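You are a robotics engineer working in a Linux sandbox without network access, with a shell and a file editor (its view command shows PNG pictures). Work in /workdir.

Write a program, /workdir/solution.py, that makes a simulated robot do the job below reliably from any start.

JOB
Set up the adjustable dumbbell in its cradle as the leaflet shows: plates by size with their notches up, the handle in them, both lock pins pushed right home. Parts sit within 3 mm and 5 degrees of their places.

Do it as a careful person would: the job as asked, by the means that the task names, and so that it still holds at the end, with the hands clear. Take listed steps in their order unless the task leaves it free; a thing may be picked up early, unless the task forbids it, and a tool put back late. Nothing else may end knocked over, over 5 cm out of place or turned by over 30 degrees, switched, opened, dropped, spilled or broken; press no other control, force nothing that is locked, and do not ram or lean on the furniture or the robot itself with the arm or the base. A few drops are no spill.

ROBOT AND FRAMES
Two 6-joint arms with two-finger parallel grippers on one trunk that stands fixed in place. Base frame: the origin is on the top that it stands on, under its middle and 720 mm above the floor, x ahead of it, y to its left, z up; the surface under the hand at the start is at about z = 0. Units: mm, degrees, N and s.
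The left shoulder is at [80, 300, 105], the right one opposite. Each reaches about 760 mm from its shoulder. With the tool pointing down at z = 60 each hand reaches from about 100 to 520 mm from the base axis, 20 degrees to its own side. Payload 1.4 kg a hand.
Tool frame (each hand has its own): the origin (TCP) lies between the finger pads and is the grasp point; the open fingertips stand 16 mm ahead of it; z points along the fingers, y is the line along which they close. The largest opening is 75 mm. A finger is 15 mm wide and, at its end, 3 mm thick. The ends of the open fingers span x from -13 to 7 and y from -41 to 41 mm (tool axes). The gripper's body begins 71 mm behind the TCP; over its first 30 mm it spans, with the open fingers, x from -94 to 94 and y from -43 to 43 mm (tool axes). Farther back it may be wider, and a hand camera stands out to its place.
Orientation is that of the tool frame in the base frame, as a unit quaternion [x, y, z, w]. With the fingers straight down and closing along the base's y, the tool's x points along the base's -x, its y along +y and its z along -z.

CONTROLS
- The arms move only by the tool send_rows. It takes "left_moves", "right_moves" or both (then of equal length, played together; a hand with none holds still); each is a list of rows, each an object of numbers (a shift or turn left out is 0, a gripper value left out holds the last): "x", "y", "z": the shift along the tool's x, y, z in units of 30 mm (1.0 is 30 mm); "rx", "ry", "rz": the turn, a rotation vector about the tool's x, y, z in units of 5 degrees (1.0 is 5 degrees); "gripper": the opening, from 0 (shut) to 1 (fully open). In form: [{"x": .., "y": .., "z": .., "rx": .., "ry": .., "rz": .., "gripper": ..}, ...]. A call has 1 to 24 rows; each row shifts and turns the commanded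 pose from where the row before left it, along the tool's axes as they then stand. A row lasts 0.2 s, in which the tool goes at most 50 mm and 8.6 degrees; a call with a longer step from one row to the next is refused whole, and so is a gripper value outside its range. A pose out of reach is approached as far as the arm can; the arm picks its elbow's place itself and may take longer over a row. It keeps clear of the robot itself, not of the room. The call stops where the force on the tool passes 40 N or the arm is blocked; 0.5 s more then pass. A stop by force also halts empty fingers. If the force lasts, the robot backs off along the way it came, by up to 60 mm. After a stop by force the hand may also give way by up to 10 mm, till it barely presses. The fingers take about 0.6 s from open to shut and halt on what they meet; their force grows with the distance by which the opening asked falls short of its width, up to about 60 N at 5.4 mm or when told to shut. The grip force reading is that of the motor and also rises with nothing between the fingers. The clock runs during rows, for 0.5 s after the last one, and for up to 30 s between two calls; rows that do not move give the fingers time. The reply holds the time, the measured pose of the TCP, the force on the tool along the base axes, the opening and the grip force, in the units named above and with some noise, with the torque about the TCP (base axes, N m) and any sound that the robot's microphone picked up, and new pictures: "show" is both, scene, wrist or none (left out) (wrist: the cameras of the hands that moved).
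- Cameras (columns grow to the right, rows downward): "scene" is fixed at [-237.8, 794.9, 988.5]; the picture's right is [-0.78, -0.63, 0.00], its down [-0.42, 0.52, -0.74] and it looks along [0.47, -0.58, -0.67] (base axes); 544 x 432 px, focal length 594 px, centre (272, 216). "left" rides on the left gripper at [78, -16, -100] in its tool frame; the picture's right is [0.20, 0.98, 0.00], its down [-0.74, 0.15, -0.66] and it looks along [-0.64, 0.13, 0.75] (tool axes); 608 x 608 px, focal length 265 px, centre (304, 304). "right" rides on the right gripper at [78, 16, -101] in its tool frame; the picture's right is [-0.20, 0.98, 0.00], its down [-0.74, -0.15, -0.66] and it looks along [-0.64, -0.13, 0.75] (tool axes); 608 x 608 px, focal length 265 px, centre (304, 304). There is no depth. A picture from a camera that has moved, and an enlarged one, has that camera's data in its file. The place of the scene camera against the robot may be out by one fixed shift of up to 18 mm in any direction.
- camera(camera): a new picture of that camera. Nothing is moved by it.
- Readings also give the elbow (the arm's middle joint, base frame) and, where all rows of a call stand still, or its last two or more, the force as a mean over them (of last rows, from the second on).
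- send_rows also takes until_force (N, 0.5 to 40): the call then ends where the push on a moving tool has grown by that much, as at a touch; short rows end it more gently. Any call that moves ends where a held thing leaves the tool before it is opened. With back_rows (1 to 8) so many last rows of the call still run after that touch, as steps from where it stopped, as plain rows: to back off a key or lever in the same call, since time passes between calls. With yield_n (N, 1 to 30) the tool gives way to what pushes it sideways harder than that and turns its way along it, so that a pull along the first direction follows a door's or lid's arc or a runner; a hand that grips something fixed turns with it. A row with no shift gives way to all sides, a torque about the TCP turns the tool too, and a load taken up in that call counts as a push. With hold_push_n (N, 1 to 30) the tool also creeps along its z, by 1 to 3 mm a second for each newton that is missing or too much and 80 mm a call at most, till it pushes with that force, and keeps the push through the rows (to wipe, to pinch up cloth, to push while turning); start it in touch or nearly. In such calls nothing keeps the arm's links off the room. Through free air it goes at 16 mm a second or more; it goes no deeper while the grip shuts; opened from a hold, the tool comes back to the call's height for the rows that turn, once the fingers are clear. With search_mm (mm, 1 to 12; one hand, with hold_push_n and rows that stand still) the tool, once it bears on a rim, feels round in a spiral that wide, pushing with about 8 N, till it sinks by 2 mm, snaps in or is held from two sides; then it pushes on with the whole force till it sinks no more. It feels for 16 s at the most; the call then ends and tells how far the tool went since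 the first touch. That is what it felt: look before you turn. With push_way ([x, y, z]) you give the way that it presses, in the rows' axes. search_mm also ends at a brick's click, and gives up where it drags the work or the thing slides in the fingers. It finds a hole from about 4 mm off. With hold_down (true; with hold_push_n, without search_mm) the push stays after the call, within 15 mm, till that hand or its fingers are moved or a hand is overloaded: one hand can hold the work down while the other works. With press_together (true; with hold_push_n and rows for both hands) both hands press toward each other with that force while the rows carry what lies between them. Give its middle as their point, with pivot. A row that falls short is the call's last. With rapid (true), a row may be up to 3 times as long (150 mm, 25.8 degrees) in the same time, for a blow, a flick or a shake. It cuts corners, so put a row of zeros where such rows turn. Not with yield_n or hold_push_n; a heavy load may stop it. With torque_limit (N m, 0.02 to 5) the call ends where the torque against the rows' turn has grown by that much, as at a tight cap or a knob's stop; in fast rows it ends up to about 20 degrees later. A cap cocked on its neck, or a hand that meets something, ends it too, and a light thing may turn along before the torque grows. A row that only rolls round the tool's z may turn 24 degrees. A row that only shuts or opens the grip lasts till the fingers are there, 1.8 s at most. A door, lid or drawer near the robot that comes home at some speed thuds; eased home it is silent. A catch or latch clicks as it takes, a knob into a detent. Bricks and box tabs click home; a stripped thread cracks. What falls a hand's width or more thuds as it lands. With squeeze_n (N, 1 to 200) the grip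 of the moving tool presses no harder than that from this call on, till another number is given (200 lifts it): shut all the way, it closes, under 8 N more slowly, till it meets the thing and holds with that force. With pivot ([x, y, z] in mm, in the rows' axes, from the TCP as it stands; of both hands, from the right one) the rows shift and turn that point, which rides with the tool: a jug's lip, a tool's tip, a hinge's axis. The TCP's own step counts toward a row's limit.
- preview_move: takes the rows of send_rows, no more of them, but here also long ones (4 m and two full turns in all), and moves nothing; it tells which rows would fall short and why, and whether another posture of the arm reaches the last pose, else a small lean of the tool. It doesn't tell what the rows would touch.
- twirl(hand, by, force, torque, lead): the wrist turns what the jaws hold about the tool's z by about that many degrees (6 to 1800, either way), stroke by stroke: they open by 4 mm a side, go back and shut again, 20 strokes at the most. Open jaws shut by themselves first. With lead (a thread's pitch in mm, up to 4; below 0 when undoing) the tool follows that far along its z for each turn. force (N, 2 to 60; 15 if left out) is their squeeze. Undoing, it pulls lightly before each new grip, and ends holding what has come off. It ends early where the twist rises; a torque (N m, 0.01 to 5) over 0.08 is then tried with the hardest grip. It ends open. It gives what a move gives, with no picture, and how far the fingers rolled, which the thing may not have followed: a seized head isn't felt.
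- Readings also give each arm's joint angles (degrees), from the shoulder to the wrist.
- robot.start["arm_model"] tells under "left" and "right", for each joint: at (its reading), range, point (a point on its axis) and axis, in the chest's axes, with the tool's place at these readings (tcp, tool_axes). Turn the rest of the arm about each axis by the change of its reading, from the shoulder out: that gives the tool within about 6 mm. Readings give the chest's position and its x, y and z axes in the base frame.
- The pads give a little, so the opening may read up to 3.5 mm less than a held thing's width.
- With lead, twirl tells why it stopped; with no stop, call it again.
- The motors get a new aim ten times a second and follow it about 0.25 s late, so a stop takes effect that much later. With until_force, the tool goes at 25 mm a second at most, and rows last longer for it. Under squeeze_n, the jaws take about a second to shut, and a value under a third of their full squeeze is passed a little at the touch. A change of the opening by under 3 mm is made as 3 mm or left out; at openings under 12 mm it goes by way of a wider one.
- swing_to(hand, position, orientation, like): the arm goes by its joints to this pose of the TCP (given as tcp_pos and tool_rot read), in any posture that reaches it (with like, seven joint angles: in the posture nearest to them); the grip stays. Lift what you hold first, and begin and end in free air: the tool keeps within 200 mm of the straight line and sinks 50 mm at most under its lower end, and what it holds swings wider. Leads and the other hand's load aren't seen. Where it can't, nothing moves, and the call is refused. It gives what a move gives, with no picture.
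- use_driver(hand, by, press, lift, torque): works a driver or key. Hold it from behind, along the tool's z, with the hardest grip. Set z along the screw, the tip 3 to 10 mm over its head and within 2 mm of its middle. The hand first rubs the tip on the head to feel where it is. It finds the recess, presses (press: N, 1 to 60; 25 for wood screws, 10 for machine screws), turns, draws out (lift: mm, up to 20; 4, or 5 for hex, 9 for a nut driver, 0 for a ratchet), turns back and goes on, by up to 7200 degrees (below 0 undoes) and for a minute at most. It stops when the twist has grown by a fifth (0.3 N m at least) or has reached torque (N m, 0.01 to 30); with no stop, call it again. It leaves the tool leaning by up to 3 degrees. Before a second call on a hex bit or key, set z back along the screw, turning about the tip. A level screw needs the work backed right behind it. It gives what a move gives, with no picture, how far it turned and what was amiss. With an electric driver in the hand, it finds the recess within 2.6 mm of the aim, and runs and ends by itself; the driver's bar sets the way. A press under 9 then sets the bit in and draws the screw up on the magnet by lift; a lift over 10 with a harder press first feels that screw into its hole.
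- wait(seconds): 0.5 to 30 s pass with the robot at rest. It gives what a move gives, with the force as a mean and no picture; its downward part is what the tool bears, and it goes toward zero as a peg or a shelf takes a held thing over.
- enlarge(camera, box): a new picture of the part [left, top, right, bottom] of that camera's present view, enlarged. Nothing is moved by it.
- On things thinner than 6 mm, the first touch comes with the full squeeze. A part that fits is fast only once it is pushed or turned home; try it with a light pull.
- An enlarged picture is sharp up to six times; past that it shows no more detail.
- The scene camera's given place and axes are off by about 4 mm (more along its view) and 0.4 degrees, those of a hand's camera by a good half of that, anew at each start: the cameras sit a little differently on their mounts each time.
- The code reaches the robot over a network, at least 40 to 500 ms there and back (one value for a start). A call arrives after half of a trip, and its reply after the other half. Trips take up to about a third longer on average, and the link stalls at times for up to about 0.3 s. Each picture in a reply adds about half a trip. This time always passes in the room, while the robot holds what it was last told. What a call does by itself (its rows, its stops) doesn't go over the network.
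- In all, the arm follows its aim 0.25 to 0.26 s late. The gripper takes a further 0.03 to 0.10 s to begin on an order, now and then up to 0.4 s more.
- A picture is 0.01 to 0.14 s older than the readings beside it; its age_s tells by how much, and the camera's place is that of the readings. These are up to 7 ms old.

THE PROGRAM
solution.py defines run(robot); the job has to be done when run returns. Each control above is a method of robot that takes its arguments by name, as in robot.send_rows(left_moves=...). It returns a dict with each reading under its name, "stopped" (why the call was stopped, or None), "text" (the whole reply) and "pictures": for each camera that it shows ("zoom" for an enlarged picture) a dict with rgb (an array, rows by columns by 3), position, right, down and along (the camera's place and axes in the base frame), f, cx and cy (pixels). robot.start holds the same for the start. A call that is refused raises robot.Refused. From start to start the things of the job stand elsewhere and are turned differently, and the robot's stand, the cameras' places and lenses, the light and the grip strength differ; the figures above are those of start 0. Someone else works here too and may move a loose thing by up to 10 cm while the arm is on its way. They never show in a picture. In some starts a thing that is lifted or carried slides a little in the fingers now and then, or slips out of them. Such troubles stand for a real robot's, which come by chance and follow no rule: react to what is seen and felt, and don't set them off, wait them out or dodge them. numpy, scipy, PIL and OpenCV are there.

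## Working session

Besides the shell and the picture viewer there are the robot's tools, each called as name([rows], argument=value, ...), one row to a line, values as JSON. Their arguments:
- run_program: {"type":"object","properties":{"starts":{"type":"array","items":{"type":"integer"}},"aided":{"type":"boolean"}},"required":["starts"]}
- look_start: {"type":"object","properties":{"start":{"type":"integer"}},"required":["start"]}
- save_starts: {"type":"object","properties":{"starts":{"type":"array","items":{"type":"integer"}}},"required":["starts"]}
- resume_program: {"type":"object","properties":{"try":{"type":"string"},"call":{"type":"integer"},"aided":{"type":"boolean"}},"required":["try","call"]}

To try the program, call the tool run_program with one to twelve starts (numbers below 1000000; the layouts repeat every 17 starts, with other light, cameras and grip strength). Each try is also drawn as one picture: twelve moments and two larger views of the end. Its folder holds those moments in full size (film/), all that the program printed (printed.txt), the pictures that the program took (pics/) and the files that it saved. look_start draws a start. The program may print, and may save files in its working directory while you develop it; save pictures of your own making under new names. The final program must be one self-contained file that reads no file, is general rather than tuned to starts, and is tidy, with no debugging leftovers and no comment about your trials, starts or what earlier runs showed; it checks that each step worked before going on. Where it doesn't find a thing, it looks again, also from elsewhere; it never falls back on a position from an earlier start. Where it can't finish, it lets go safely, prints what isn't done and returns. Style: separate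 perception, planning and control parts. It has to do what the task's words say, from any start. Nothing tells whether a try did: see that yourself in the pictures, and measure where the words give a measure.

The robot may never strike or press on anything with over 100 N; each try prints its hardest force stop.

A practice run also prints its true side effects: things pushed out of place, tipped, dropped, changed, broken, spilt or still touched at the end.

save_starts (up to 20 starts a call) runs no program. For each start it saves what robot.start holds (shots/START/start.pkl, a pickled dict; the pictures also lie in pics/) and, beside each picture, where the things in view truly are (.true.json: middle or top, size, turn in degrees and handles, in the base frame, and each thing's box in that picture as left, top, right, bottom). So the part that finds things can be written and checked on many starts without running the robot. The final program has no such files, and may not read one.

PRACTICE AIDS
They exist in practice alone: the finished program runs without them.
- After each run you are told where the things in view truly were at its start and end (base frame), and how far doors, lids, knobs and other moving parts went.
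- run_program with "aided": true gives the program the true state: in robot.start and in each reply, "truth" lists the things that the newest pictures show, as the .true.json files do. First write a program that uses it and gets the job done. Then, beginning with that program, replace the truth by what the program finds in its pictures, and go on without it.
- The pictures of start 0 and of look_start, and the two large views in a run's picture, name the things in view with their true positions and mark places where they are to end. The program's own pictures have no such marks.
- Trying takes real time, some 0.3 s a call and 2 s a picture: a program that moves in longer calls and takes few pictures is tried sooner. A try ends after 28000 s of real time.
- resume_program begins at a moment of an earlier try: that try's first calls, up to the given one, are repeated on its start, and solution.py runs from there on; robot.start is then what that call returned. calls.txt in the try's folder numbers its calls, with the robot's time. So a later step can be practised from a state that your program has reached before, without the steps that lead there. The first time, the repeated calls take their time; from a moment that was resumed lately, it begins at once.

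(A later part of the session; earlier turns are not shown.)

```bash
cd /workdir/dev; ls; wc -l src/*.py; cat build.sh mk.sh; cat src/a_base.py src/b_shapes.py
```

```text
an3.py
an3_006_start13.pkl
an3_006_start7.pkl
an3_006_start9.pkl
an3b.py
an3c.py
an3d.py
an4.py
bench.pkl
bench.py
build.sh
cfg.py
cls.py
colours.pkl
common.py
core.py
cr0.pkl
cr1.pkl
cr1.py
cradle_cal.py
dbg.py
e1.py
e10.py
e11.py
e2.py
e3.py
e4.py
e5.py
e6.py
e7.py
e8.py
e9.py
fing.py
fr.pkl
kin.py
lg.sh
mk.sh
mkbench.py
pinfit.py
pinfit2.py
q.py
queue
queue_done
raw.py
reach.py
rect.py
show.py
src
src_018
src_019
src_023
summ.sh
sv.py
t1.py
t_col.py
t_cov.py
t_cov2.py
t_cr.py
t_end.py
t_end2.py
t_end3.py
t_find.py
t_fr.py
t_fr2.py
t_g.py
t_leaf.py
t_moved.py
t_own.py
t_own2.py
t_own3.py
t_own4.py
t_palm.py
t_pin.py
t_pin2.py
t_piv.py
t_plan.py
t_rack.py
t_reach.py
t_real.py
t_roll.py
t_roll2.py
t_w.py
t_w2.py
t_w3.py
t_w4.py
t_w5.py
trace.py
util.py
vis0.py
x_drop.py
x_order.py
x_stats.py
xlib.py
   93 src/a_base.py
  227 src/b_shapes.py
  236 src/c_vision.py
  218 src/d_finding.py
  287 src/e_control.py
  323 src/f_workplace.py
  482 src/g_steps.py
 1866 total
#!/bin/bash
cd /workdir/dev
python3 - "$@" <<'P'
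import sys,glob
fs=sorted(glob.glob('src/*.py'))
skip=[a[1:] for a in sys.argv[1:] if a.startswith('-')]
fs=[f for f in fs if not any(s in f for s in skip)]+[a for a in sys.argv[1:] if not a.startswith('-')]
s='\n\n\n'.join(open(f).read().strip('\n') for f in fs)+'\n'
compile(s,'solution.py','exec');open('../solution.py','w').write(s)
P
#!/bin/bash
# mk.sh [resume tuple] [stop lambda] [drop lambda] [extra files]
cd /workdir/dev; echo "RESUME=${1:-None}; STOP_AT=${2:-None}; DROP=${3:-lambda n:False}" > cfg.py; ./build.sh dbg.py cfg.py x_drop.py $4 trace.py
"""Sets up the adjustable dumbbell in its cradle: plates by size, the handle, both lock pins.

The file has four parts: the shapes of the things, perception (fitting those shapes to the
hand cameras' pictures), control (arms with soft, rubbing joints) and planning (the job's steps).
Lengths are in mm, angles in degrees, and a pose is a 4x4 matrix.
"""
from collections import namedtuple
from contextlib import suppress
from functools import cached_property
from itertools import product

import cv2
import numpy as np
from scipy.spatial import ConvexHull
from scipy.spatial.transform import Rotation

RAD = np.pi / 180


def pose(p=(0, 0, 0), R=None):
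    T = np.eye(4)
    T[:3, 3] = p
    if R is not None:
        T[:3, :3] = R
    return T


def turn(x=0.0, y=0.0, z=0.0):
    """The pose that only turns, by a rotation vector."""
    return pose(R=Rotation.from_rotvec([x, y, z], degrees=True).as_matrix())


def shift(x=0.0, y=0.0, z=0.0):
    return pose((x, y, z))


def inv(T):
    return pose(-T[:3, :3].T @ T[:3, 3], T[:3, :3].T)


def apply(T, points):
    """The points as moved by the pose T, or by each of a stack of poses."""
    moved = np.asarray(points, float) @ T[..., :3, :3].swapaxes(-1, -2)
    return moved + (T[:3, 3] if T.ndim == 2 else T[:, None, :3, 3])


def from_twist(x):
    """The pose for six numbers, a shift and a rotation vector; or a pose for each row of six."""
    x = np.asarray(x, float)
    T = np.zeros(x.shape[:-1] + (4, 4))
    T[..., :3, :3] = Rotation.from_rotvec(x[..., 3:] * RAD).as_matrix()
    T[..., :3, 3], T[..., 3, 3] = x[..., :3], 1
    return T


def to_twist(T):
    return np.r_[T[:3, 3], Rotation.from_matrix(T[:3, :3]).as_rotvec(degrees=True)]


def adjoint(T):
    """Carries a small twist from the frame T to the frame that T is given in."""
    R = T[:3, :3]
    return np.block([[R, np.cross(T[:3, 3], R.T).T * RAD], [np.zeros((3, 3)), R]])


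def spread(*sigmas):
    """A twist's covariance from six standard deviations, or from one for shifts and one for turns."""
    return np.diag(np.repeat(sigmas, 6 // len(sigmas)).astype(float) ** 2)


def carried(T, cov):
    return adjoint(T) @ cov @ adjoint(T).T


def heading(T):
    """The turn about the vertical that brings the base's y axis to the y axis of T."""
    return np.degrees(np.arctan2(-T[0, 1], T[1, 1]))


def levelled(T):
    return shift(*T[:3, 3]) @ turn(z=heading(T))


def at_height(T, z):
    return shift(z=z - T[2, 3]) @ T


def angle_between(a, b):
    return np.linalg.norm(to_twist(inv(a) @ b)[3:])


def box_corners(middle, halves):
    return middle + (np.indices((2, 2, 2)).reshape(3, -1).T * 2 - 1) * halves
# ---------------------------------------------------------------------------------------------
# Shapes. Each thing is a set of prisms along its own y axis, with z up.
# ---------------------------------------------------------------------------------------------

COLOURS = dict(table=(165, 165, 150), grey=(90, 95, 105), red=(140, 35, 40), blue=(30, 50, 125),
               black=(42, 42, 42), steel=(105, 115, 120), orange=(170, 65, 20),
               yellow=(170, 145, 15), wood=(105, 75, 45), dark_red=(50, 12, 14))
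PLATE_RADIUS = dict(red=40.0, blue=46.0, black=52.0)      # in the leaflet's order
PLATE_THICKNESS = 10.0
NOTCH_HALF = 12.0
AXIS_HEIGHT = 62.0
DIVIDER_TOP = 45.4
FIRST_DIVIDER, SLOT_PITCH = 76.9, 13.8
SLOTS = dict(red=(5, 4), blue=(3, 2), black=(1, 0))       # counted from the middle outward
COLLAR_RADIUS = 40.0
HOLE_DROP, HOLE_RADIUS = 26.0, 4.8
PIN_LENGTH, KNOB_LENGTH, KNOB_RADIUS = 96.0, 22.0, 11.9
FINGERTIP = 16.0
WIDE_GAP = 15.0
FINGER_SECTIONS = [(16, -7, 3), (0, -16, 7), (-20, -30, 16), (-40, -55, 24), (-58, -85, 28)]   # z, far x, thickness


class Shape:
    """Convex pieces, each given as (corners, colour)."""

    def __init__(self, pieces):
        self.pieces = pieces
        planes, starts, ends = [], [], []
        for corners, _ in pieces:
            faces = ConvexHull(corners).equations
            faces = faces[[k for k, face in enumerate(faces) if not np.isclose(faces[:k], face).all(1).any()]]
            lies_on = (np.abs(corners @ faces[:, :3].T + faces[:, 3]) < 1e-4).astype(int)
            a, b = np.nonzero(np.triu(lies_on @ lies_on.T >= 2, 1))
            planes.append(faces)
            starts.append(corners[a])
            ends.append(corners[b])
        counts = [len(faces) for faces in planes]
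        self.normals, self.offsets = np.vstack(planes)[:, :3], -np.vstack(planes)[:, 3]
        self.first, self.piece_of = np.cumsum(counts) - counts, np.repeat(np.arange(len(counts)), counts)
        self.starts, self.ends = np.vstack(starts), np.vstack(ends)
        self.tones = np.log([COLOURS[colour] for _, colour in pieces])
        self.corners = np.vstack([corners for corners, _ in pieces])
        self.halves = np.ptp(self.corners, axis=0) / 2
        self.middle = self.corners.min(0) + self.halves
        self.radius = np.linalg.norm(self.corners - self.middle, axis=1).max()

    def joined(self, other, T):
        """This shape with another one fixed to it at pose T."""
        return Shape(self.pieces + [(apply(T, corners), colour) for corners, colour in other.pieces])

    def edge_points(self, spacing):
        """Points along all edges, and the edges' directions there."""
        span = self.ends - self.starts
        length = np.linalg.norm(span, axis=1)
        count = np.maximum(1, (length / spacing).astype(int))
        edge = np.repeat(np.arange(len(count)), count)
        part = (np.arange(len(edge)) - np.repeat(np.cumsum(count) - count, count) + 0.5) / count[edge]
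        return self.starts[edge] + span[edge] * part[:, None], (span / length[:, None])[edge]

    @cached_property
    def wire(self):
        return np.vstack([self.corners, self.edge_points(7)[0]])

    def distance(self, points):
        """About how far the nearest of the points lies outside the shape; below zero if it lies inside."""
        points = points[(np.abs(points - self.middle) < self.halves + WIDE_GAP).all(1)]
        return np.maximum.reduceat(points @ self.normals.T - self.offsets, self.first, 1).min(initial=WIDE_GAP)

    @cached_property
    def inner_points(self):
        """Points spread through the pieces, and their colours."""
        rng = np.random.default_rng(0)
        areas = np.cumsum([ConvexHull(corners).area for corners, _ in self.pieces])
        chosen = [self.pieces[k] for k in np.searchsorted(areas, np.linspace(0.01, 0.99, 60) * areas[-1])]
        points = [rng.dirichlet(np.full(len(corners), 1.5 / len(corners))) @ corners for corners, _ in chosen]
        return np.array(points), np.array([colour for _, colour in chosen])

    def trace(self, T, rays):
        """Depth, normal and tone where rays from the origin first meet the shape at pose T."""
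        normals = self.normals @ T[:3, :3].T
        slope = (rays @ normals.T).astype(np.float32)
        slope[np.abs(slope) < 1e-9] = 1e-9
        t = (self.offsets + normals @ T[:3, 3]).astype(np.float32) / slope
        entering = np.where(slope < 0, t, -np.inf)
        near = np.maximum.reduceat(entering, self.first, 1)
        far = np.minimum.reduceat(np.where(slope > 0, t, np.inf), self.first, 1)
        near = np.where((near < far) & (near > 0), near, np.inf)
        piece = near.argmin(1)
        face = np.where(self.piece_of == piece[:, None], entering, -np.inf).argmax(1)
        return near.min(1), normals[face], self.tones[piece]


def gap(bodies, others):
    """The least gap that the bodies leave to the others. A body is (shape, pose)."""
    gaps = [WIDE_GAP]
    for (a, A), (b, B) in product(bodies, others):
        if np.linalg.norm(apply(A, a.middle) - apply(B, b.middle)) < a.radius + b.radius + WIDE_GAP:
            gaps += [a.distance(apply(inv(A) @ B, b.wire)), b.distance(apply(inv(B) @ A, a.wire))]
    return min(gaps)


def lowest(bodies):
    return min(apply(T, shape.corners)[:, 2].min() for shape, T in bodies)


def prisms_shape(prisms):
    """A shape of prisms along y, each given as (corners in x and z, y from, y to, colour)."""
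    return Shape([(np.array([(x, y, z) for x, z in corners for y in (y0, y1)], float), colour)
                  for corners, y0, y1, colour in prisms])


def rectangle(x0, x1, z0, z1):
    return [(x0, z0), (x1, z0), (x1, z1), (x0, z1)]


def polygon(radius, sides):
    """A regular polygon that stands on a flat; the radius is that of its flats."""
    a = (np.arange(sides) + 0.5) * 2 * np.pi / sides
    return np.c_[np.sin(a), np.cos(a)] * radius / np.cos(np.pi / sides)


def cradle_shape():
    """The origin is on the bench, under the cradle's middle."""
    half, base = 55.5, 7.2
    prisms = [(rectangle(-59.1, 59.1, 0, base), -177.4, 177.4, 'grey')]
    seats = [(COLLAR_RADIUS, 52, 76.9), (52, 76.9, 104.5), (46, 104.5, 132.1), (40, 132.1, 161.1)]
    for end in (-1, 1):
        for radius, y0, y1 in seats:
            floor, flat = AXIS_HEIGHT - radius, 0.425 * radius
            prisms.append((rectangle(-half, half, base, floor), end * y0, end * y1, 'grey'))
            for side in (-1, 1):
                cheek = [(flat, floor), (half, floor), (half, floor + 18), (flat + 18, floor + 18)]
                prisms.append((np.array(cheek) * [side, 1], end * y0, end * y1, 'grey'))
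        for k in range(7):
            y = end * (FIRST_DIVIDER + k * SLOT_PITCH)
            for side in (-1, 1):
                wall = rectangle(side * 17.15, side * half, base, DIVIDER_TOP)
                prisms.append((wall, y - 1.4, y + 1.4, 'grey'))
    return prisms_shape(prisms)


def plate_shape(colour):
    """An octagon with its notch up; the origin is its middle."""
    r, n, h = PLATE_RADIUS[colour], NOTCH_HALF, PLATE_THICKNESS / 2
    a = r * np.tan(np.pi / 8)
    prong = np.array([(n, -r), (a, -r), (r, -a), (r, a), (a, r), (n + 2, r), (n, r - 3)])
    throat = np.array([(0, -r), (n, -r), (n, -3), (8.5, -8.5), (0, -n)])
    parts = [(part * [side, 1], -h, h, colour) for side in (-1, 1)
             for part in (prong, throat[[0, 1, 3, 4]], throat[[1, 2, 3]])]
    return prisms_shape(parts + [(polygon(HOLE_RADIUS - 0.4, 8) - [0, HOLE_DROP], -h - 0.05, h + 0.05, 'black')])


def handle_shape():
    """The origin is the middle of the grip."""
    prisms = [(polygon(14, 20), -55, 55, 'orange')]
    for end in (-1, 1):
        prisms += [(polygon(COLLAR_RADIUS, 8), end * 55, end * 75, 'black'),
                   (polygon(10, 20), end * 75, end * 162, 'steel')]
    return prisms_shape(prisms)


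def lathed(rings, sides):
    """The corners of a round piece along y, from rings given as (y, radius)."""
    return np.array([(x, y, z) for y, radius in rings for x, z in polygon(radius, sides)])


def pin_shape():
    """The origin is where the shaft leaves the knob; the shaft points along -y."""
    knob = [(0, KNOB_RADIUS - 1), (1, KNOB_RADIUS), (KNOB_LENGTH - 1, KNOB_RADIUS), (KNOB_LENGTH, KNOB_RADIUS - 1)]
    shaft = [(-PIN_LENGTH, 1.6), (5 - PIN_LENGTH, 4), (0, 4)]
    return Shape([(lathed(knob, 20), 'yellow'), (lathed(shaft, 12), 'steel')])


def finger_shape(side):
    """In the tool's frame, with the jaws shut."""
    sections = [[(x, side * y, z) for x in (far, 7) for y in (0, thick)] for z, far, thick in FINGER_SECTIONS]
    return Shape([(np.array(a + b, float), 'black') for a, b in zip(sections, sections[1:])])


FINGERS = {side: finger_shape(side) for side in (-1, 1)}
PALM = prisms_shape([(rectangle(-92, 8, -88, -58), -45, 45, 'black'),         # the fingers' rail
                     (rectangle(-92, -12, -135, -88), -32, 32, 'black'),      # their motor
                     (rectangle(-12, 66, -130, -112), -25, 25, 'black'),      # the camera's boom
                     (rectangle(66, 97, -130, -94), -30, 30, 'black'),        # the camera
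                     (rectangle(-122, 34, -215, -135), -75, 75, 'black')])    # the wrist


def finger_bodies(tool, opening):
    return [(shape, tool @ shift(y=side * opening / 2)) for side, shape in FINGERS.items()]


CRADLE_BLOCKS = prisms_shape([(rectangle(-59.1, 59.1, 0, 7.2), -177.4, 177.4, 'grey'),
                              (rectangle(-55.5, 55.5, 0, 44), -161, -52, 'grey'),
                              (rectangle(-55.5, 55.5, 0, 44), 52, 161, 'grey')])
RACK_CELL = prisms_shape([(rectangle(-30, 30, 0, 5), -19, 19, 'wood'),
                          (rectangle(-29, 29, 5, 25), -19, -6, 'wood'), (rectangle(-29, 29, 5, 25), 6, 19, 'wood')])
HOLE = prisms_shape([(polygon(HOLE_RADIUS, 32), -0.1, 0.1, 'dark_red')])
LEAFLET_ROOM = prisms_shape([([(172, 0), (370, 0), (370, 272)], -290, 290, 'table')])    # it leans behind the cradle


class Kind:
    """A kind of thing. Height is that of its origin as it is laid out; alike lists turns that don't show."""

    def __init__(self, name, shape, colour, height, alike, weight=0.0, blocks=None, holder=None):
        self.name, self.shape, self.colour, self.height = name, shape, colour, height
        self.alike, self.weight, self.holder = np.array(alike), weight, holder
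        self.blocks = blocks or shape       # a plainer shape with the same outline

    def plainest(self, T):
        """Of the poses that look like T, the one that is most upright and turned least."""
        return max(T @ self.alike, key=lambda T: 10 * T[2, 2] + T[1, 1])


EITHER_WAY = [turn(), turn(z=180)]
EIGHT_ROLLS = [turn(y=roll) for roll in range(0, 360, 45)]


def plate_kind(colour, radius):
    shape = plate_shape(colour)
    return Kind(f'{colour} plate', shape, colour, radius + 5, EITHER_WAY, 2.6 * (radius / 40) ** 2,
                Shape(shape.pieces[:-1]), RACK_CELL)


CRADLE = Kind('cradle', cradle_shape(), 'grey', 0.0, EITHER_WAY, blocks=CRADLE_BLOCKS)
HANDLE = Kind('handle', handle_shape(), 'orange', COLLAR_RADIUS, [a @ b for a in EITHER_WAY for b in EIGHT_ROLLS], 6.5)
PIN = Kind('lock pin', pin_shape(), 'yellow', 12.0, [turn(y=roll) for roll in range(0, 360, 2)])
PLATES = {colour: plate_kind(colour, radius) for colour, radius in PLATE_RADIUS.items()}
```

```bash
cd /workdir/dev; cat src/c_vision.py src/d_finding.py
```

```text
# ---------------------------------------------------------------------------------------------
# Perception: fitting shapes to the edges in a picture.
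# ---------------------------------------------------------------------------------------------

Edges = namedtuple('Edges', 'points directions contrast')    # in the shape's own frame
Fit = namedtuple('Fit', 'pose cov support count')             # pose in the camera's frame


class View:
    """One picture with its camera's data."""

    def __init__(self, picture):
        self.rgb = np.ascontiguousarray(picture['rgb'])
        self.f = float(picture['f'])
        self.centre = np.array([picture['cx'], picture['cy']], float) - 0.5
        axes = np.c_[picture['right'], picture['down'], picture['along']]
        self.reported = pose(picture['position'], Rotation.from_matrix(axes).as_matrix())
        self.size = np.array(self.rgb.shape[1::-1])
        self.pose, self.doubt = self.reported, np.zeros((6, 6))     # the camera's place, once it is better known
        self.fingers, self.shares = [], None
        self.wary = False                # whether only those edges count that a shadow can't mimic or shift
        self.free = np.ones(self.rgb.shape[:2], bool)
        self.tone = np.log(cv2.GaussianBlur(self.rgb.astype(np.float32), (0, 0), 0.7) + 12)

    def pixels(self, points):
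        return points[..., :2] / np.maximum(points[..., 2:], 1e-3) * self.f + self.centre

    def rays(self, pixels):
        return np.c_[(pixels - self.centre) / self.f, np.ones(len(pixels))]

    def across(self, points, directions):
        """Unit vectors in the picture at right angles to the edges."""
        along = self.pixels(points + 0.1 * directions) - self.pixels(points)
        along /= np.linalg.norm(along, axis=-1, keepdims=True) + 1e-12
        return along[..., ::-1] * [-1, 1]

    def sees(self, points):
        px = self.pixels(points)
        inside = (points[:, 2] > 20) & (px > 4).all(1) & (px < self.size - 5).all(1)
        inside[inside] = self.free[px[inside, 1].astype(int), px[inside, 0].astype(int)]
        return inside

    def cover(self, *point_sets, margin=1):
        """The part of the picture that the hulls of these sets of points cover."""
        mask = np.zeros(self.free.shape, np.uint8)
        for points in point_sets:
            hull = cv2.convexHull(np.int32(np.clip(self.pixels(points), -5000, 5000)))
            cv2.fillConvexPoly(mask, hull, 1)
            cv2.polylines(mask, [hull], True, 1, 2 * margin)
        return mask > 0

    def outline(self, bodies, margin, colours=COLOURS):
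        """The part of the picture that these bodies cover with their pieces of these colours."""
        pieces = [apply(T, corners) for shape, T in bodies for corners, colour in shape.pieces if colour in colours]
        return self.cover(*[corners for corners in pieces if corners[:, 2].min() > 10], margin=margin)

    def add_hand(self, tool, opening):
        """Notes the fingers and rules out their body; tool is the tool's pose in the camera's frame."""
        self.fingers = finger_bodies(tool, opening)
        body = [(x, y, z) for x in (-94, 0) for y in (-80, 80) for z in (-55, -120)]
        self.free &= ~self.cover(apply(tool, body), margin=5)

    def dull(self, points):
        """Within this hull, darkens all that stands out from a plain ground, so that glints make no edges."""
        ground = np.log(cv2.medianBlur(self.rgb, 61).astype(np.float32) + 12)
        strange = np.clip(np.linalg.norm(self.tone - ground, axis=2) / 0.15 - 0.4, 0, 1) * self.cover(points)
        self.tone += strange[..., None] * (ground - 0.5 - self.tone)


def seen_from(view, bodies):
    return [(shape, inv(view.pose) @ T) for shape, T in bodies]


def read_at(image, pixels):
    px = pixels.astype(np.float32)
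    return cv2.remap(image, px[..., 0], px[..., 1], cv2.INTER_LINEAR, borderMode=cv2.BORDER_REPLICATE)


def trace_bodies(bodies, rays):
    depth, normal = np.full(len(rays), np.inf), np.zeros((len(rays), 3))
    tone = np.tile(np.log(COLOURS['table']), (len(rays), 1))
    ways = rays / np.linalg.norm(rays, axis=1)[:, None]
    for shape, T in bodies:
        passing = np.flatnonzero(np.linalg.norm(np.cross(ways, apply(T, shape.middle)), axis=1) < shape.radius)
        if len(passing):
            d, n, t = shape.trace(T, rays[passing])
            nearer = d < depth[passing]
            hit = passing[nearer]
            depth[hit], normal[hit], tone[hit] = d[nearer], n[nearer], t[nearer]
    return depth, normal, tone


def visible_edges(view, shape, T, others, spacing):
    """The edge points that should show, each with the step in tone expected across it."""
    points, directions = shape.edge_points(spacing)
    bodies = [(shape, T), *others, *view.fingers]
    P = apply(T, points)
    stretch = np.linalg.norm(np.cross(P, directions @ T[:3, :3].T), axis=1) / np.linalg.norm(P, axis=1)
    keep = np.flatnonzero(view.sees(P) & (np.arange(len(P)) * 0.618 % 1 < 1.2 * stretch))     # evenly in the picture
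    P = apply(T, points[keep])
    front = trace_bodies(bodies, P / P[:, 2:])[0] > P[:, 2] - 0.3
    keep, P = keep[front], P[front]
    across = view.across(P, directions[keep] @ T[:3, :3].T)
    up = -view.reported[:3, :3].T @ [0, 0, -1]
    tones, lights, clear = [], [], np.ones(len(P), bool)
    for side in (-1, 1):
        rays = view.rays(view.pixels(P) + side * across * 0.25 * view.f / P[:, 2:])
        depth, normal, tone = trace_bodies(bodies, rays)
        behind = np.minimum(depth - P[:, 2], 15)
        adjoining = np.abs(((rays * (P[:, 2] + behind)[:, None] - P) * normal).sum(1)) < 0.05
        behind[adjoining & np.isfinite(depth)] = 0
        lights.append(np.where(np.isfinite(depth), 0.35 * (normal @ up) - 0.015 * np.maximum(behind - 2, 0), 0.35))
        tones.append(tone)
        clear &= behind > -3
    contrast = tones[1] - tones[0] + (lights[1] - lights[0])[:, None]
    clear &= np.linalg.norm(contrast, axis=1) > 0.25
    if view.wary:
        clear &= (tones[0] != tones[1]).any(1) & (np.abs(apply(view.pose, P)[:, 2]) > 3.5)
        tint = contrast - contrast.mean(1, keepdims=True)
        contrast = np.where(np.linalg.norm(tint, axis=1, keepdims=True) > 0.5, tint, contrast)
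    return Edges(points[keep[clear]], directions[keep[clear]], contrast[clear])


def nearest_edges(view, edges, T, reach):
    """For each edge point: the offset to the picture's edge, its weight and its rate with T's twist."""
    P = apply(T, edges.points)
    across = view.across(P, edges.directions @ T[:3, :3].T)
    steps = np.arange(-reach - 1.5, reach + 1.6, 0.5)
    line = view.pixels(P)[:, None] + steps[:, None] * across[:, None]
    along = (across[:, ::-1] * [1, -1])[:, None]
    profile = sum(read_at(view.tone, line + k * along) for k in (-1.5, 0, 1.5)) / 3
    way = edges.contrast / np.linalg.norm(edges.contrast, axis=1)[:, None]
    profile = np.einsum('nkc,nc->nk', profile, way)
    slope, steps = profile[:, 2:] - profile[:, :-2], steps[1:-1]
    inner = slope[:, 1:-1]
    peaks = (inner >= slope[:, :-2]) & (inner > slope[:, 2:]) & (inner > 0)
    merit = np.where(peaks, inner * np.exp(-(steps[1:-1] / reach) ** 2), 0)
    row, best = np.arange(len(P)), merit.argmax(1) + 1
    a, b, c = slope[row, best - 1], slope[row, best], slope[row, best + 1]
    offset = steps[best] + 0.25 * np.clip((a - c) / np.minimum(a - 2 * b + c, -1e-6), -1, 1)
    weight = np.where(merit.max(1) > 0, np.clip((b - 0.02) / 0.08, 0, 1), 0)
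    pull = np.c_[across, -(across * P[:, :2]).sum(1) / P[:, 2]] * view.f / P[:, 2:] @ T[:3, :3]
    return offset, weight, np.c_[pull, np.cross(edges.points, pull) * RAD]


EDGE_NOISE = 2.0     # px; far above a single point's scatter, as neighbours err together


def refine(view, shape, T, prior, cov, others, reaches, spacing=3.0):
    """Pulls the pose T onto the picture's edges, held by the prior pose and its covariance."""
    hold = np.linalg.inv(cov)
    for k, reach in enumerate(reaches):
        if k % 2 == 0:
            edges = visible_edges(view, shape, T, others, spacing)
        if len(edges.points) < 12:
            return Fit(T, cov, 0.0, 0)
        offset, weight, rate = nearest_edges(view, edges, T, reach)
        away, step = to_twist(inv(prior) @ T), np.zeros(6)
        for _ in range(6):
            w = weight / (1 + ((offset - rate @ step) / (0.4 * reach)) ** 2) ** 2 / EDGE_NOISE ** 2
            information = rate.T @ (rate * w[:, None]) + hold
            step = np.linalg.solve(information, rate.T @ (w * offset) - hold @ away)
        T = T @ from_twist(step)
    support = np.mean(weight * np.exp(-((offset - rate @ step) / 1.2) ** 2))
    return Fit(T, np.linalg.inv(information), float(support), len(offset))


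def search(view, edges, T, cov, rng, keep):
    """Poses drawn round T, bred on ever sharper pictures; returns the best few that differ."""
    root = np.linalg.cholesky(cov)
    P = apply(T, edges.points)
    across = view.across(P, edges.directions @ T[:3, :3].T)
    strength = np.linalg.norm(edges.contrast, axis=1)
    rate = nearest_edges(view, edges, T, 1)[2] @ root
    reach = np.sqrt((rate ** 2).sum(1).mean())
    stiffness = rate.T @ rate / len(rate)
    draws = rng.standard_normal((6000, 6)) * 1.2
    for blur in [b for b in (16, 11, 8, 5.5, 4, 2.8) if b < reach / 2] + [2, 1.4]:
        odds = strength ** (3 if blur > 3 else 1)
        use = rng.choice(len(P), 140, p=odds / odds.sum())
        twists = draws @ root.T
        turned = Rotation.from_rotvec(twists[:, 3:], degrees=True).as_matrix()
        moved = edges.points[use] @ turned.transpose(0, 2, 1) + twists[:, None, :3]
        px = view.pixels(apply(T, moved))
        image = cv2.GaussianBlur(view.tone, (0, 0), 0.6 * blur)
        step = read_at(image, px + 0.8 * blur * across[use]) - read_at(image, px - 0.8 * blur * across[use])
        along = np.einsum('pnc,nc->pn', step, edges.contrast[use] / strength[use, None])
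        astray = np.sqrt(np.maximum((step ** 2).sum(2) - along ** 2, 0))
        inside = ((px > 0) & (px < view.size)).all(2)
        agreement = np.tanh(2 * (along - 0.7 * astray) / strength[use]) * inside
        merit = agreement.mean(1) - 0.004 * (draws ** 2).sum(1)
        best = draws[np.argsort(-merit)[:60]]
        jitter = np.linalg.cholesky(np.linalg.inv(stiffness / (0.7 * blur) ** 2 + 4 * np.eye(6)))
        draws = np.vstack([best, best[rng.integers(60, size=2400)] + rng.standard_normal((2400, 6)) @ jitter.T])
    chosen = []
    for draw in best:
        if all((draw - other) @ stiffness @ (draw - other) > 9 for other in chosen):
            chosen.append(draw)
    return [T @ from_twist(root @ draw) for draw in chosen[:keep]]


def locate(view, shape, prior, cov, others=(), enough=0.6, tries=2):
    """Where a shape lies in the camera's frame, given a prior pose and the covariance of its twist."""
    best = refine(view, shape, prior, prior, cov, others, (5, 4, 3, 2, 2))
    rng = np.random.default_rng(0)
    for _ in range(tries):
        if best.support >= enough:
            break
        edges = visible_edges(view, shape, prior, others, 3.0)
        if len(edges.points) < 12:
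            break
        for start in search(view, edges, prior, cov, rng, 3):
            fit = refine(view, shape, start, prior, cov, others, (5, 4, 3, 3, 2, 2))
            best = max(best, fit, key=lambda f: f.support)
    return best


def sight(view, shape, guess, cov, others=(), enough=0.5):
    """Like locate, but all poses are given in the frame that the view's pose is given in."""
    fit = locate(view, shape, inv(view.pose) @ guess, cov, seen_from(view, others), enough)
    return fit._replace(pose=view.pose @ fit.pose)


def sight_held_pin(view, guess, grip_point):
    """Fits a pin over the bare bench. It may have swung in the fingers, which shows by where its shaft ends."""
    swings = from_twist(np.outer(np.arange(20, -20, -0.1), [0, 0, 0, 1, 0, 0]))

    def swung(T):
        poses = T @ shift(y=grip_point) @ swings @ shift(y=-grip_point)
        tones = read_at(view.tone, view.pixels(apply(inv(view.pose) @ poses, [(0, -PIN_LENGTH, 1.6)]))).mean(2)
        return poses[np.cumsum(np.percentile(tones, 90) - 0.25 - tones).argmax()]

    view.dull(apply(inv(view.pose) @ guess, box_corners((0, -65, 0), (14, 57, 0))))
    first = sight(view, PIN.shape, guess, spread(2, 3, 3, 1.5, 0.1, 1.5), enough=0.42)
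    second = sight(view, PIN.shape, swung(first.pose), spread(1, 0.5), enough=0)
    return second._replace(pose=swung(second.pose)) if second.support > first.support - 0.05 else first
# ---------------------------------------------------------------------------------------------
# Perception: finding things anywhere on the bench by their colours and outlines.
# ---------------------------------------------------------------------------------------------

# How each colour shows against the bench, in log tones: lightness and its spread, tint (r, g, b) and its spread.
LOOKS = dict(table=(-0.1, 0.3, (-0.01, 0, 0.01), 0.04), wood=(-1.0, 0.5, (0.16, -0.01, -0.15), 0.07),
             grey=(-0.85, 0.4, (-0.095, -0.03, 0.125), 0.045), black=(-1.35, 0.35, (-0.06, -0.03, 0.09), 0.05),
             steel=(-0.3, 0.35, (-0.1, -0.02, 0.12), 0.04), red=(-1.1, 0.45, (0.5, -0.3, -0.2), 0.14),
             blue=(-1.1, 0.45, (-0.44, -0.12, 0.56), 0.12), orange=(-0.75, 0.3, (0.7, -0.05, -0.65), 0.12),
             yellow=(-0.6, 0.3, (0.47, 0.33, -0.8), 0.16))
NEUTRALS = ('grey', 'black', 'steel')


def ground_tone(view):
    """The tone of the bench, taken from the lighter part of what lies below the camera."""
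    pixels = np.indices(view.free.shape)[::-1, ::4, ::4].reshape(2, -1).T
    rays = view.rays(pixels)
    downward = rays @ view.reported[2, :3] < -0.45 * np.linalg.norm(rays, axis=1)
    tones = view.tone[::4, ::4].reshape(-1, 3)[downward & view.free[::4, ::4].ravel()]
    light = tones.mean(1)
    return np.median(tones[(light >= np.percentile(light, 60)) & (light <= np.percentile(light, 90))], axis=0)


def colour_shares(view):
    """For each colour, a map of how likely each pixel is to show it."""
    tone = view.tone - ground_tone(view)
    light = tone.mean(2)
    tint = tone - light[..., None]
    odds = {colour: np.exp(-((light - mean) / sigma) ** 2 / 2 - ((tint - hue) ** 2).sum(2) / blur ** 2 / 2) / blur
            for colour, (mean, sigma, hue, blur) in LOOKS.items()}
    total = sum(odds.values()) + 0.1
    shares = {colour: share / total for colour, share in odds.items()}
    neutral = sum(shares[colour] for colour in NEUTRALS)
    return dict(shares, grey=neutral, steel=neutral, black=shares['black'] + 0.8 * shares['grey'])


class Evidence:
    """Maps of what speaks for (1) or against (-1) each colour of a kind; 0 where something known is in the way."""

    def __init__(self, view, kind, known, may_hide=False):
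        view.shares = shares = view.shares or colour_shares(view)
        self.view, self.kind, self.maps = view, kind, {}
        clear = view.free & ~view.outline(view.fingers, 6)
        doubtful = may_hide and view.outline(seen_from(view, known), 1)
        for colour in {colour for _, colour in kind.blocks.pieces}:
            taken = view.outline(seen_from(view, known), 1, NEUTRALS if colour in NEUTRALS else [colour])
            against = np.where(doubtful, 0.12, 0.4) * (1 - shares[colour]) + 0.6 * shares['table']
            self.maps[colour] = np.float32((shares[colour] * ~taken - against) * clear)

    def nearby(self, places):
        """How much of the kind's main colour shows round each of these places."""
        points = apply(inv(self.view.pose), places)
        px = np.clip(self.view.pixels(points), 0, self.view.size - 1).astype(int)
        share = cv2.blur(np.maximum(self.maps[self.kind.colour], 0), (31, 31))
        return share[px[:, 1], px[:, 0]] * self.view.sees(points)

    def sampled(self, poses):
        """A quick measure for many poses: the mean evidence at points within the thing."""
        points, colours = self.kind.blocks.inner_points
        points = apply(inv(self.view.pose) @ poses, points)
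        px = self.view.pixels(points)
        inside = ((px > 0) & (px < self.view.size - 1)).all(2) & (points[..., 2] > 20)
        values = np.zeros(inside.shape, np.float32)
        for colour, evidence in self.maps.items():
            values[:, colours == colour] = read_at(evidence, px[:, colours == colour])
        return (values * inside).mean(1)

    def summed(self, poses):
        """For each pose, the sum of the evidence within the thing's outline, and that outline's area."""
        poses, sums, areas = inv(self.view.pose) @ poses, np.zeros(len(poses)), np.zeros(len(poses))
        for colour, evidence in self.maps.items():
            pieces = [np.int32(np.clip(self.view.pixels(apply(poses, corners)), -3000, 3000) + 0.5)
                      for corners, shade in self.kind.blocks.pieces if shade == colour]
            corners = np.concatenate(pieces, axis=1)
            low, high = np.maximum(corners.min(1), 0), np.minimum(corners.max(1) + 1, self.view.size)
            for k in np.flatnonzero((high > low).all(1)):
                patch = evidence[low[k, 1]:high[k, 1], low[k, 0]:high[k, 0]]
                mask = np.zeros(patch.shape, np.uint8)
                for piece in pieces:
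                    cv2.fillConvexPoly(mask, cv2.convexHull(piece[k] - low[k]), 1)
                area = cv2.countNonZero(mask)
                sums[k] += cv2.mean(patch, mask)[0] * area
                areas[k] += area
        return sums, areas

    def mean(self, T):
        total, area = self.summed(T[None])
        return total[0] / max(area[0], 1)


def breed(merit_of, poses, sigmas, rounds=8, brood=160):
    """Improves on the poses by ever smaller random shifts and turns (along the bench's axes); returns the best."""
    rng, merit = np.random.default_rng(0), merit_of(poses)
    for k in range(rounds):
        best = np.argsort(-merit)[:max(3, 16 - 2 * k)]
        parents = poses[rng.choice(best, brood)]
        steps = rng.standard_normal((brood, 6)) * sigmas * 0.78 ** k * (rng.random((brood, 6)) < 0.7)
        children = from_twist(steps * [0, 0, 0, 1, 1, 1]) @ parents
        children[:, :3, 3] = parents[:, :3, 3] + steps[:, :3]
        poses, merit = np.concatenate([poses[best], children]), np.r_[merit[best], merit_of(children)]
    return poses[merit.argmax()]


def likely_poses(evidence, places, count):
    """The best few resting poses of a kind, starting from the given places on the bench."""
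    kind = evidence.kind
    places = np.c_[places, np.full(len(places), kind.height)]
    places = places[evidence.nearby(places) > 0.06][:30000]
    if not len(places):
        return []
    yaws = [yaw for yaw in np.arange(-180, 180, 7.5) if np.allclose(kind.plainest(turn(z=yaw)), turn(z=yaw))]
    poses = np.array([from_twist(np.c_[places, np.tile([0, 0, yaw], (len(places), 1))]) for yaw in yaws])
    fitting = np.array([evidence.sampled(turned) for turned in poses])
    poses, fitting = poses[fitting > 0.1], fitting[fitting > 0.1]
    found = []
    while len(found) < count and len(poses):
        near = np.linalg.norm(poses[:, :2, 3] - poses[fitting.argmax(), :2, 3], axis=1) < kind.shape.radius * 0.7
        starts = poses[near][np.argsort(-fitting[near])[:300]]
        found.append(breed(lambda tried: evidence.summed(tried)[0], starts, [7, 7, 0, 0, 0, 7]))
        poses, fitting = poses[~near], fitting[~near]
    return sorted(found, key=lambda T: -evidence.summed(T[None])[0][0])


def confirm(evidence, guess, known, tilt=1.0):
    """The thing's pose if its edges and its colours bear the guess out, else None."""
    if evidence.mean(guess) < 0.12:
        return None
    view = evidence.view
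    cov = carried(inv(guess), view.doubt) + spread(3, 3, 2.5, tilt, tilt, 3)
    fit = sight(view, evidence.kind.shape, guess, cov, known, enough=0.4)
    return fit.pose if fit.support > 0.33 and fit.count > 25 and evidence.mean(fit.pose) > 0.15 else None


def find_near(view, kind, guess, slack, known, strayed):
    """The pose of a thing that should lie about at the guess, or None. One that has strayed may be tilted."""
    evidence = Evidence(view, kind, known, strayed)
    guess = breed(lambda tried: evidence.summed(tried)[0], guess[None], [slack, slack, 0, 0, 0, 0.7 * slack], 6, 100)
    return confirm(evidence, guess, known, 3.0 if strayed else 1.0)


def find_all(view, kind, places, known):
    """Poses of things of a kind that rest on the bench in view, other than the known bodies."""
    known, found = list(known), []
    for guess in likely_poses(Evidence(view, kind, known), places, 5):
        place = confirm(Evidence(view, kind, known), guess, known)
        if place is not None:
            found.append(place)
            known.append((kind.shape, place))
    return found


STRAY_PLACES = np.mgrid[-400:301:10, -300:301:10, 5:130:10].reshape(3, -1).T.astype(float)


def mean_evidence(evidences, T):
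    """How well several views together bear out a pose, and the thing's area in each."""
    sums, areas = np.hstack([evidence.summed(T[None]) for evidence in evidences])
    return sums.sum() / max(areas.sum(), 1), areas


def likely_stray(evidences, places, odds):
    """The pose, turned in any way, that fits the colours in all views best near these places."""
    kind, rng = evidences[0].kind, np.random.default_rng(0)
    hull = kind.shape.corners[ConvexHull(kind.shape.corners).vertices]

    def unburied(poses):
        poses[:, 2, 3] -= np.minimum(apply(poses, hull)[..., 2].min(1), 0)
        return poses

    def quick(poses):
        return sum(evidence.sampled(unburied(poses)) for evidence in evidences)

    def exact(poses):
        return sum(evidence.summed(unburied(poses))[0] for evidence in evidences)

    turns = Rotation.from_quat(rng.standard_normal((8000, 4))).as_rotvec(degrees=True)
    poses = from_twist(np.c_[rng.choice(places, len(turns), p=odds / odds.sum()), turns])
    guess = breed(quick, poses, np.repeat([10, 14], 3), 8, 1500)
    guess = breed(exact, guess @ EIGHT_ROLLS, np.repeat([7, 10], 3))
    return breed(exact, guess @ EIGHT_ROLLS, np.repeat([3, 4], 3), 6, 100)


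def truest_roll(views, shape, place, known):
    """Of the poses that give a plate the same outline, the one whose notch the edges bear out; in doubt, notch up."""
    def merit(T):
        fits = [refine(view, shape, guess, guess, spread(1.5, 1.5), seen_from(view, known), (4, 3, 2))
                for view in views for guess in [inv(view.pose) @ T]]
        return np.average([fit.support for fit in fits], weights=[fit.count + 1 for fit in fits]) + 0.025 * T[2, 2]
    return max(place @ EIGHT_ROLLS, key=merit)


def confirm_stray(evidences, place, known):
    """The pose as the edges in the best views give it, if two of them and the colours bear it out; else None."""
    kind, cov, witnesses = evidences[0].kind, spread(4, 5), 0
    for k in np.argsort(mean_evidence(evidences, place)[1])[-3:]:
        doubt = carried(inv(place), evidences[k].view.doubt)
        fit = sight(evidences[k].view, kind.shape, place, cov + doubt, known, enough=0.4)
        if fit.support > 0.3 and fit.count > 25:
            place, cov, witnesses = fit.pose, fit.cov + doubt + spread(1, 1), witnesses + 1
    if witnesses < 2 or mean_evidence(evidences, place)[0] < 0.2:
        return None
    place = truest_roll([evidence.view for evidence in evidences], kind.shape, place, known)
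    return shift(z=max(0, -lowest([(kind.shape, place)]))) @ kind.plainest(place)


def find_stray(views, kind, near, known):
    """The pose of a thing that may lie in any way round a place, or None."""
    evidences = [Evidence(view, kind, known, True) for view in views]
    places = STRAY_PLACES + [near[0], near[1], 0]
    votes = np.sort([evidence.nearby(places) for evidence in evidences], axis=0)[:-1].sum(0)
    for _ in range(3):
        if votes.max() > 0.1:
            close = np.linalg.norm(places - places[votes.argmax()], axis=1) < 50
            place = confirm_stray(evidences, likely_stray(evidences, places[close], votes[close] ** 2), known)
            if place is not None:
                return place
            votes[close] = 0
    return None
```

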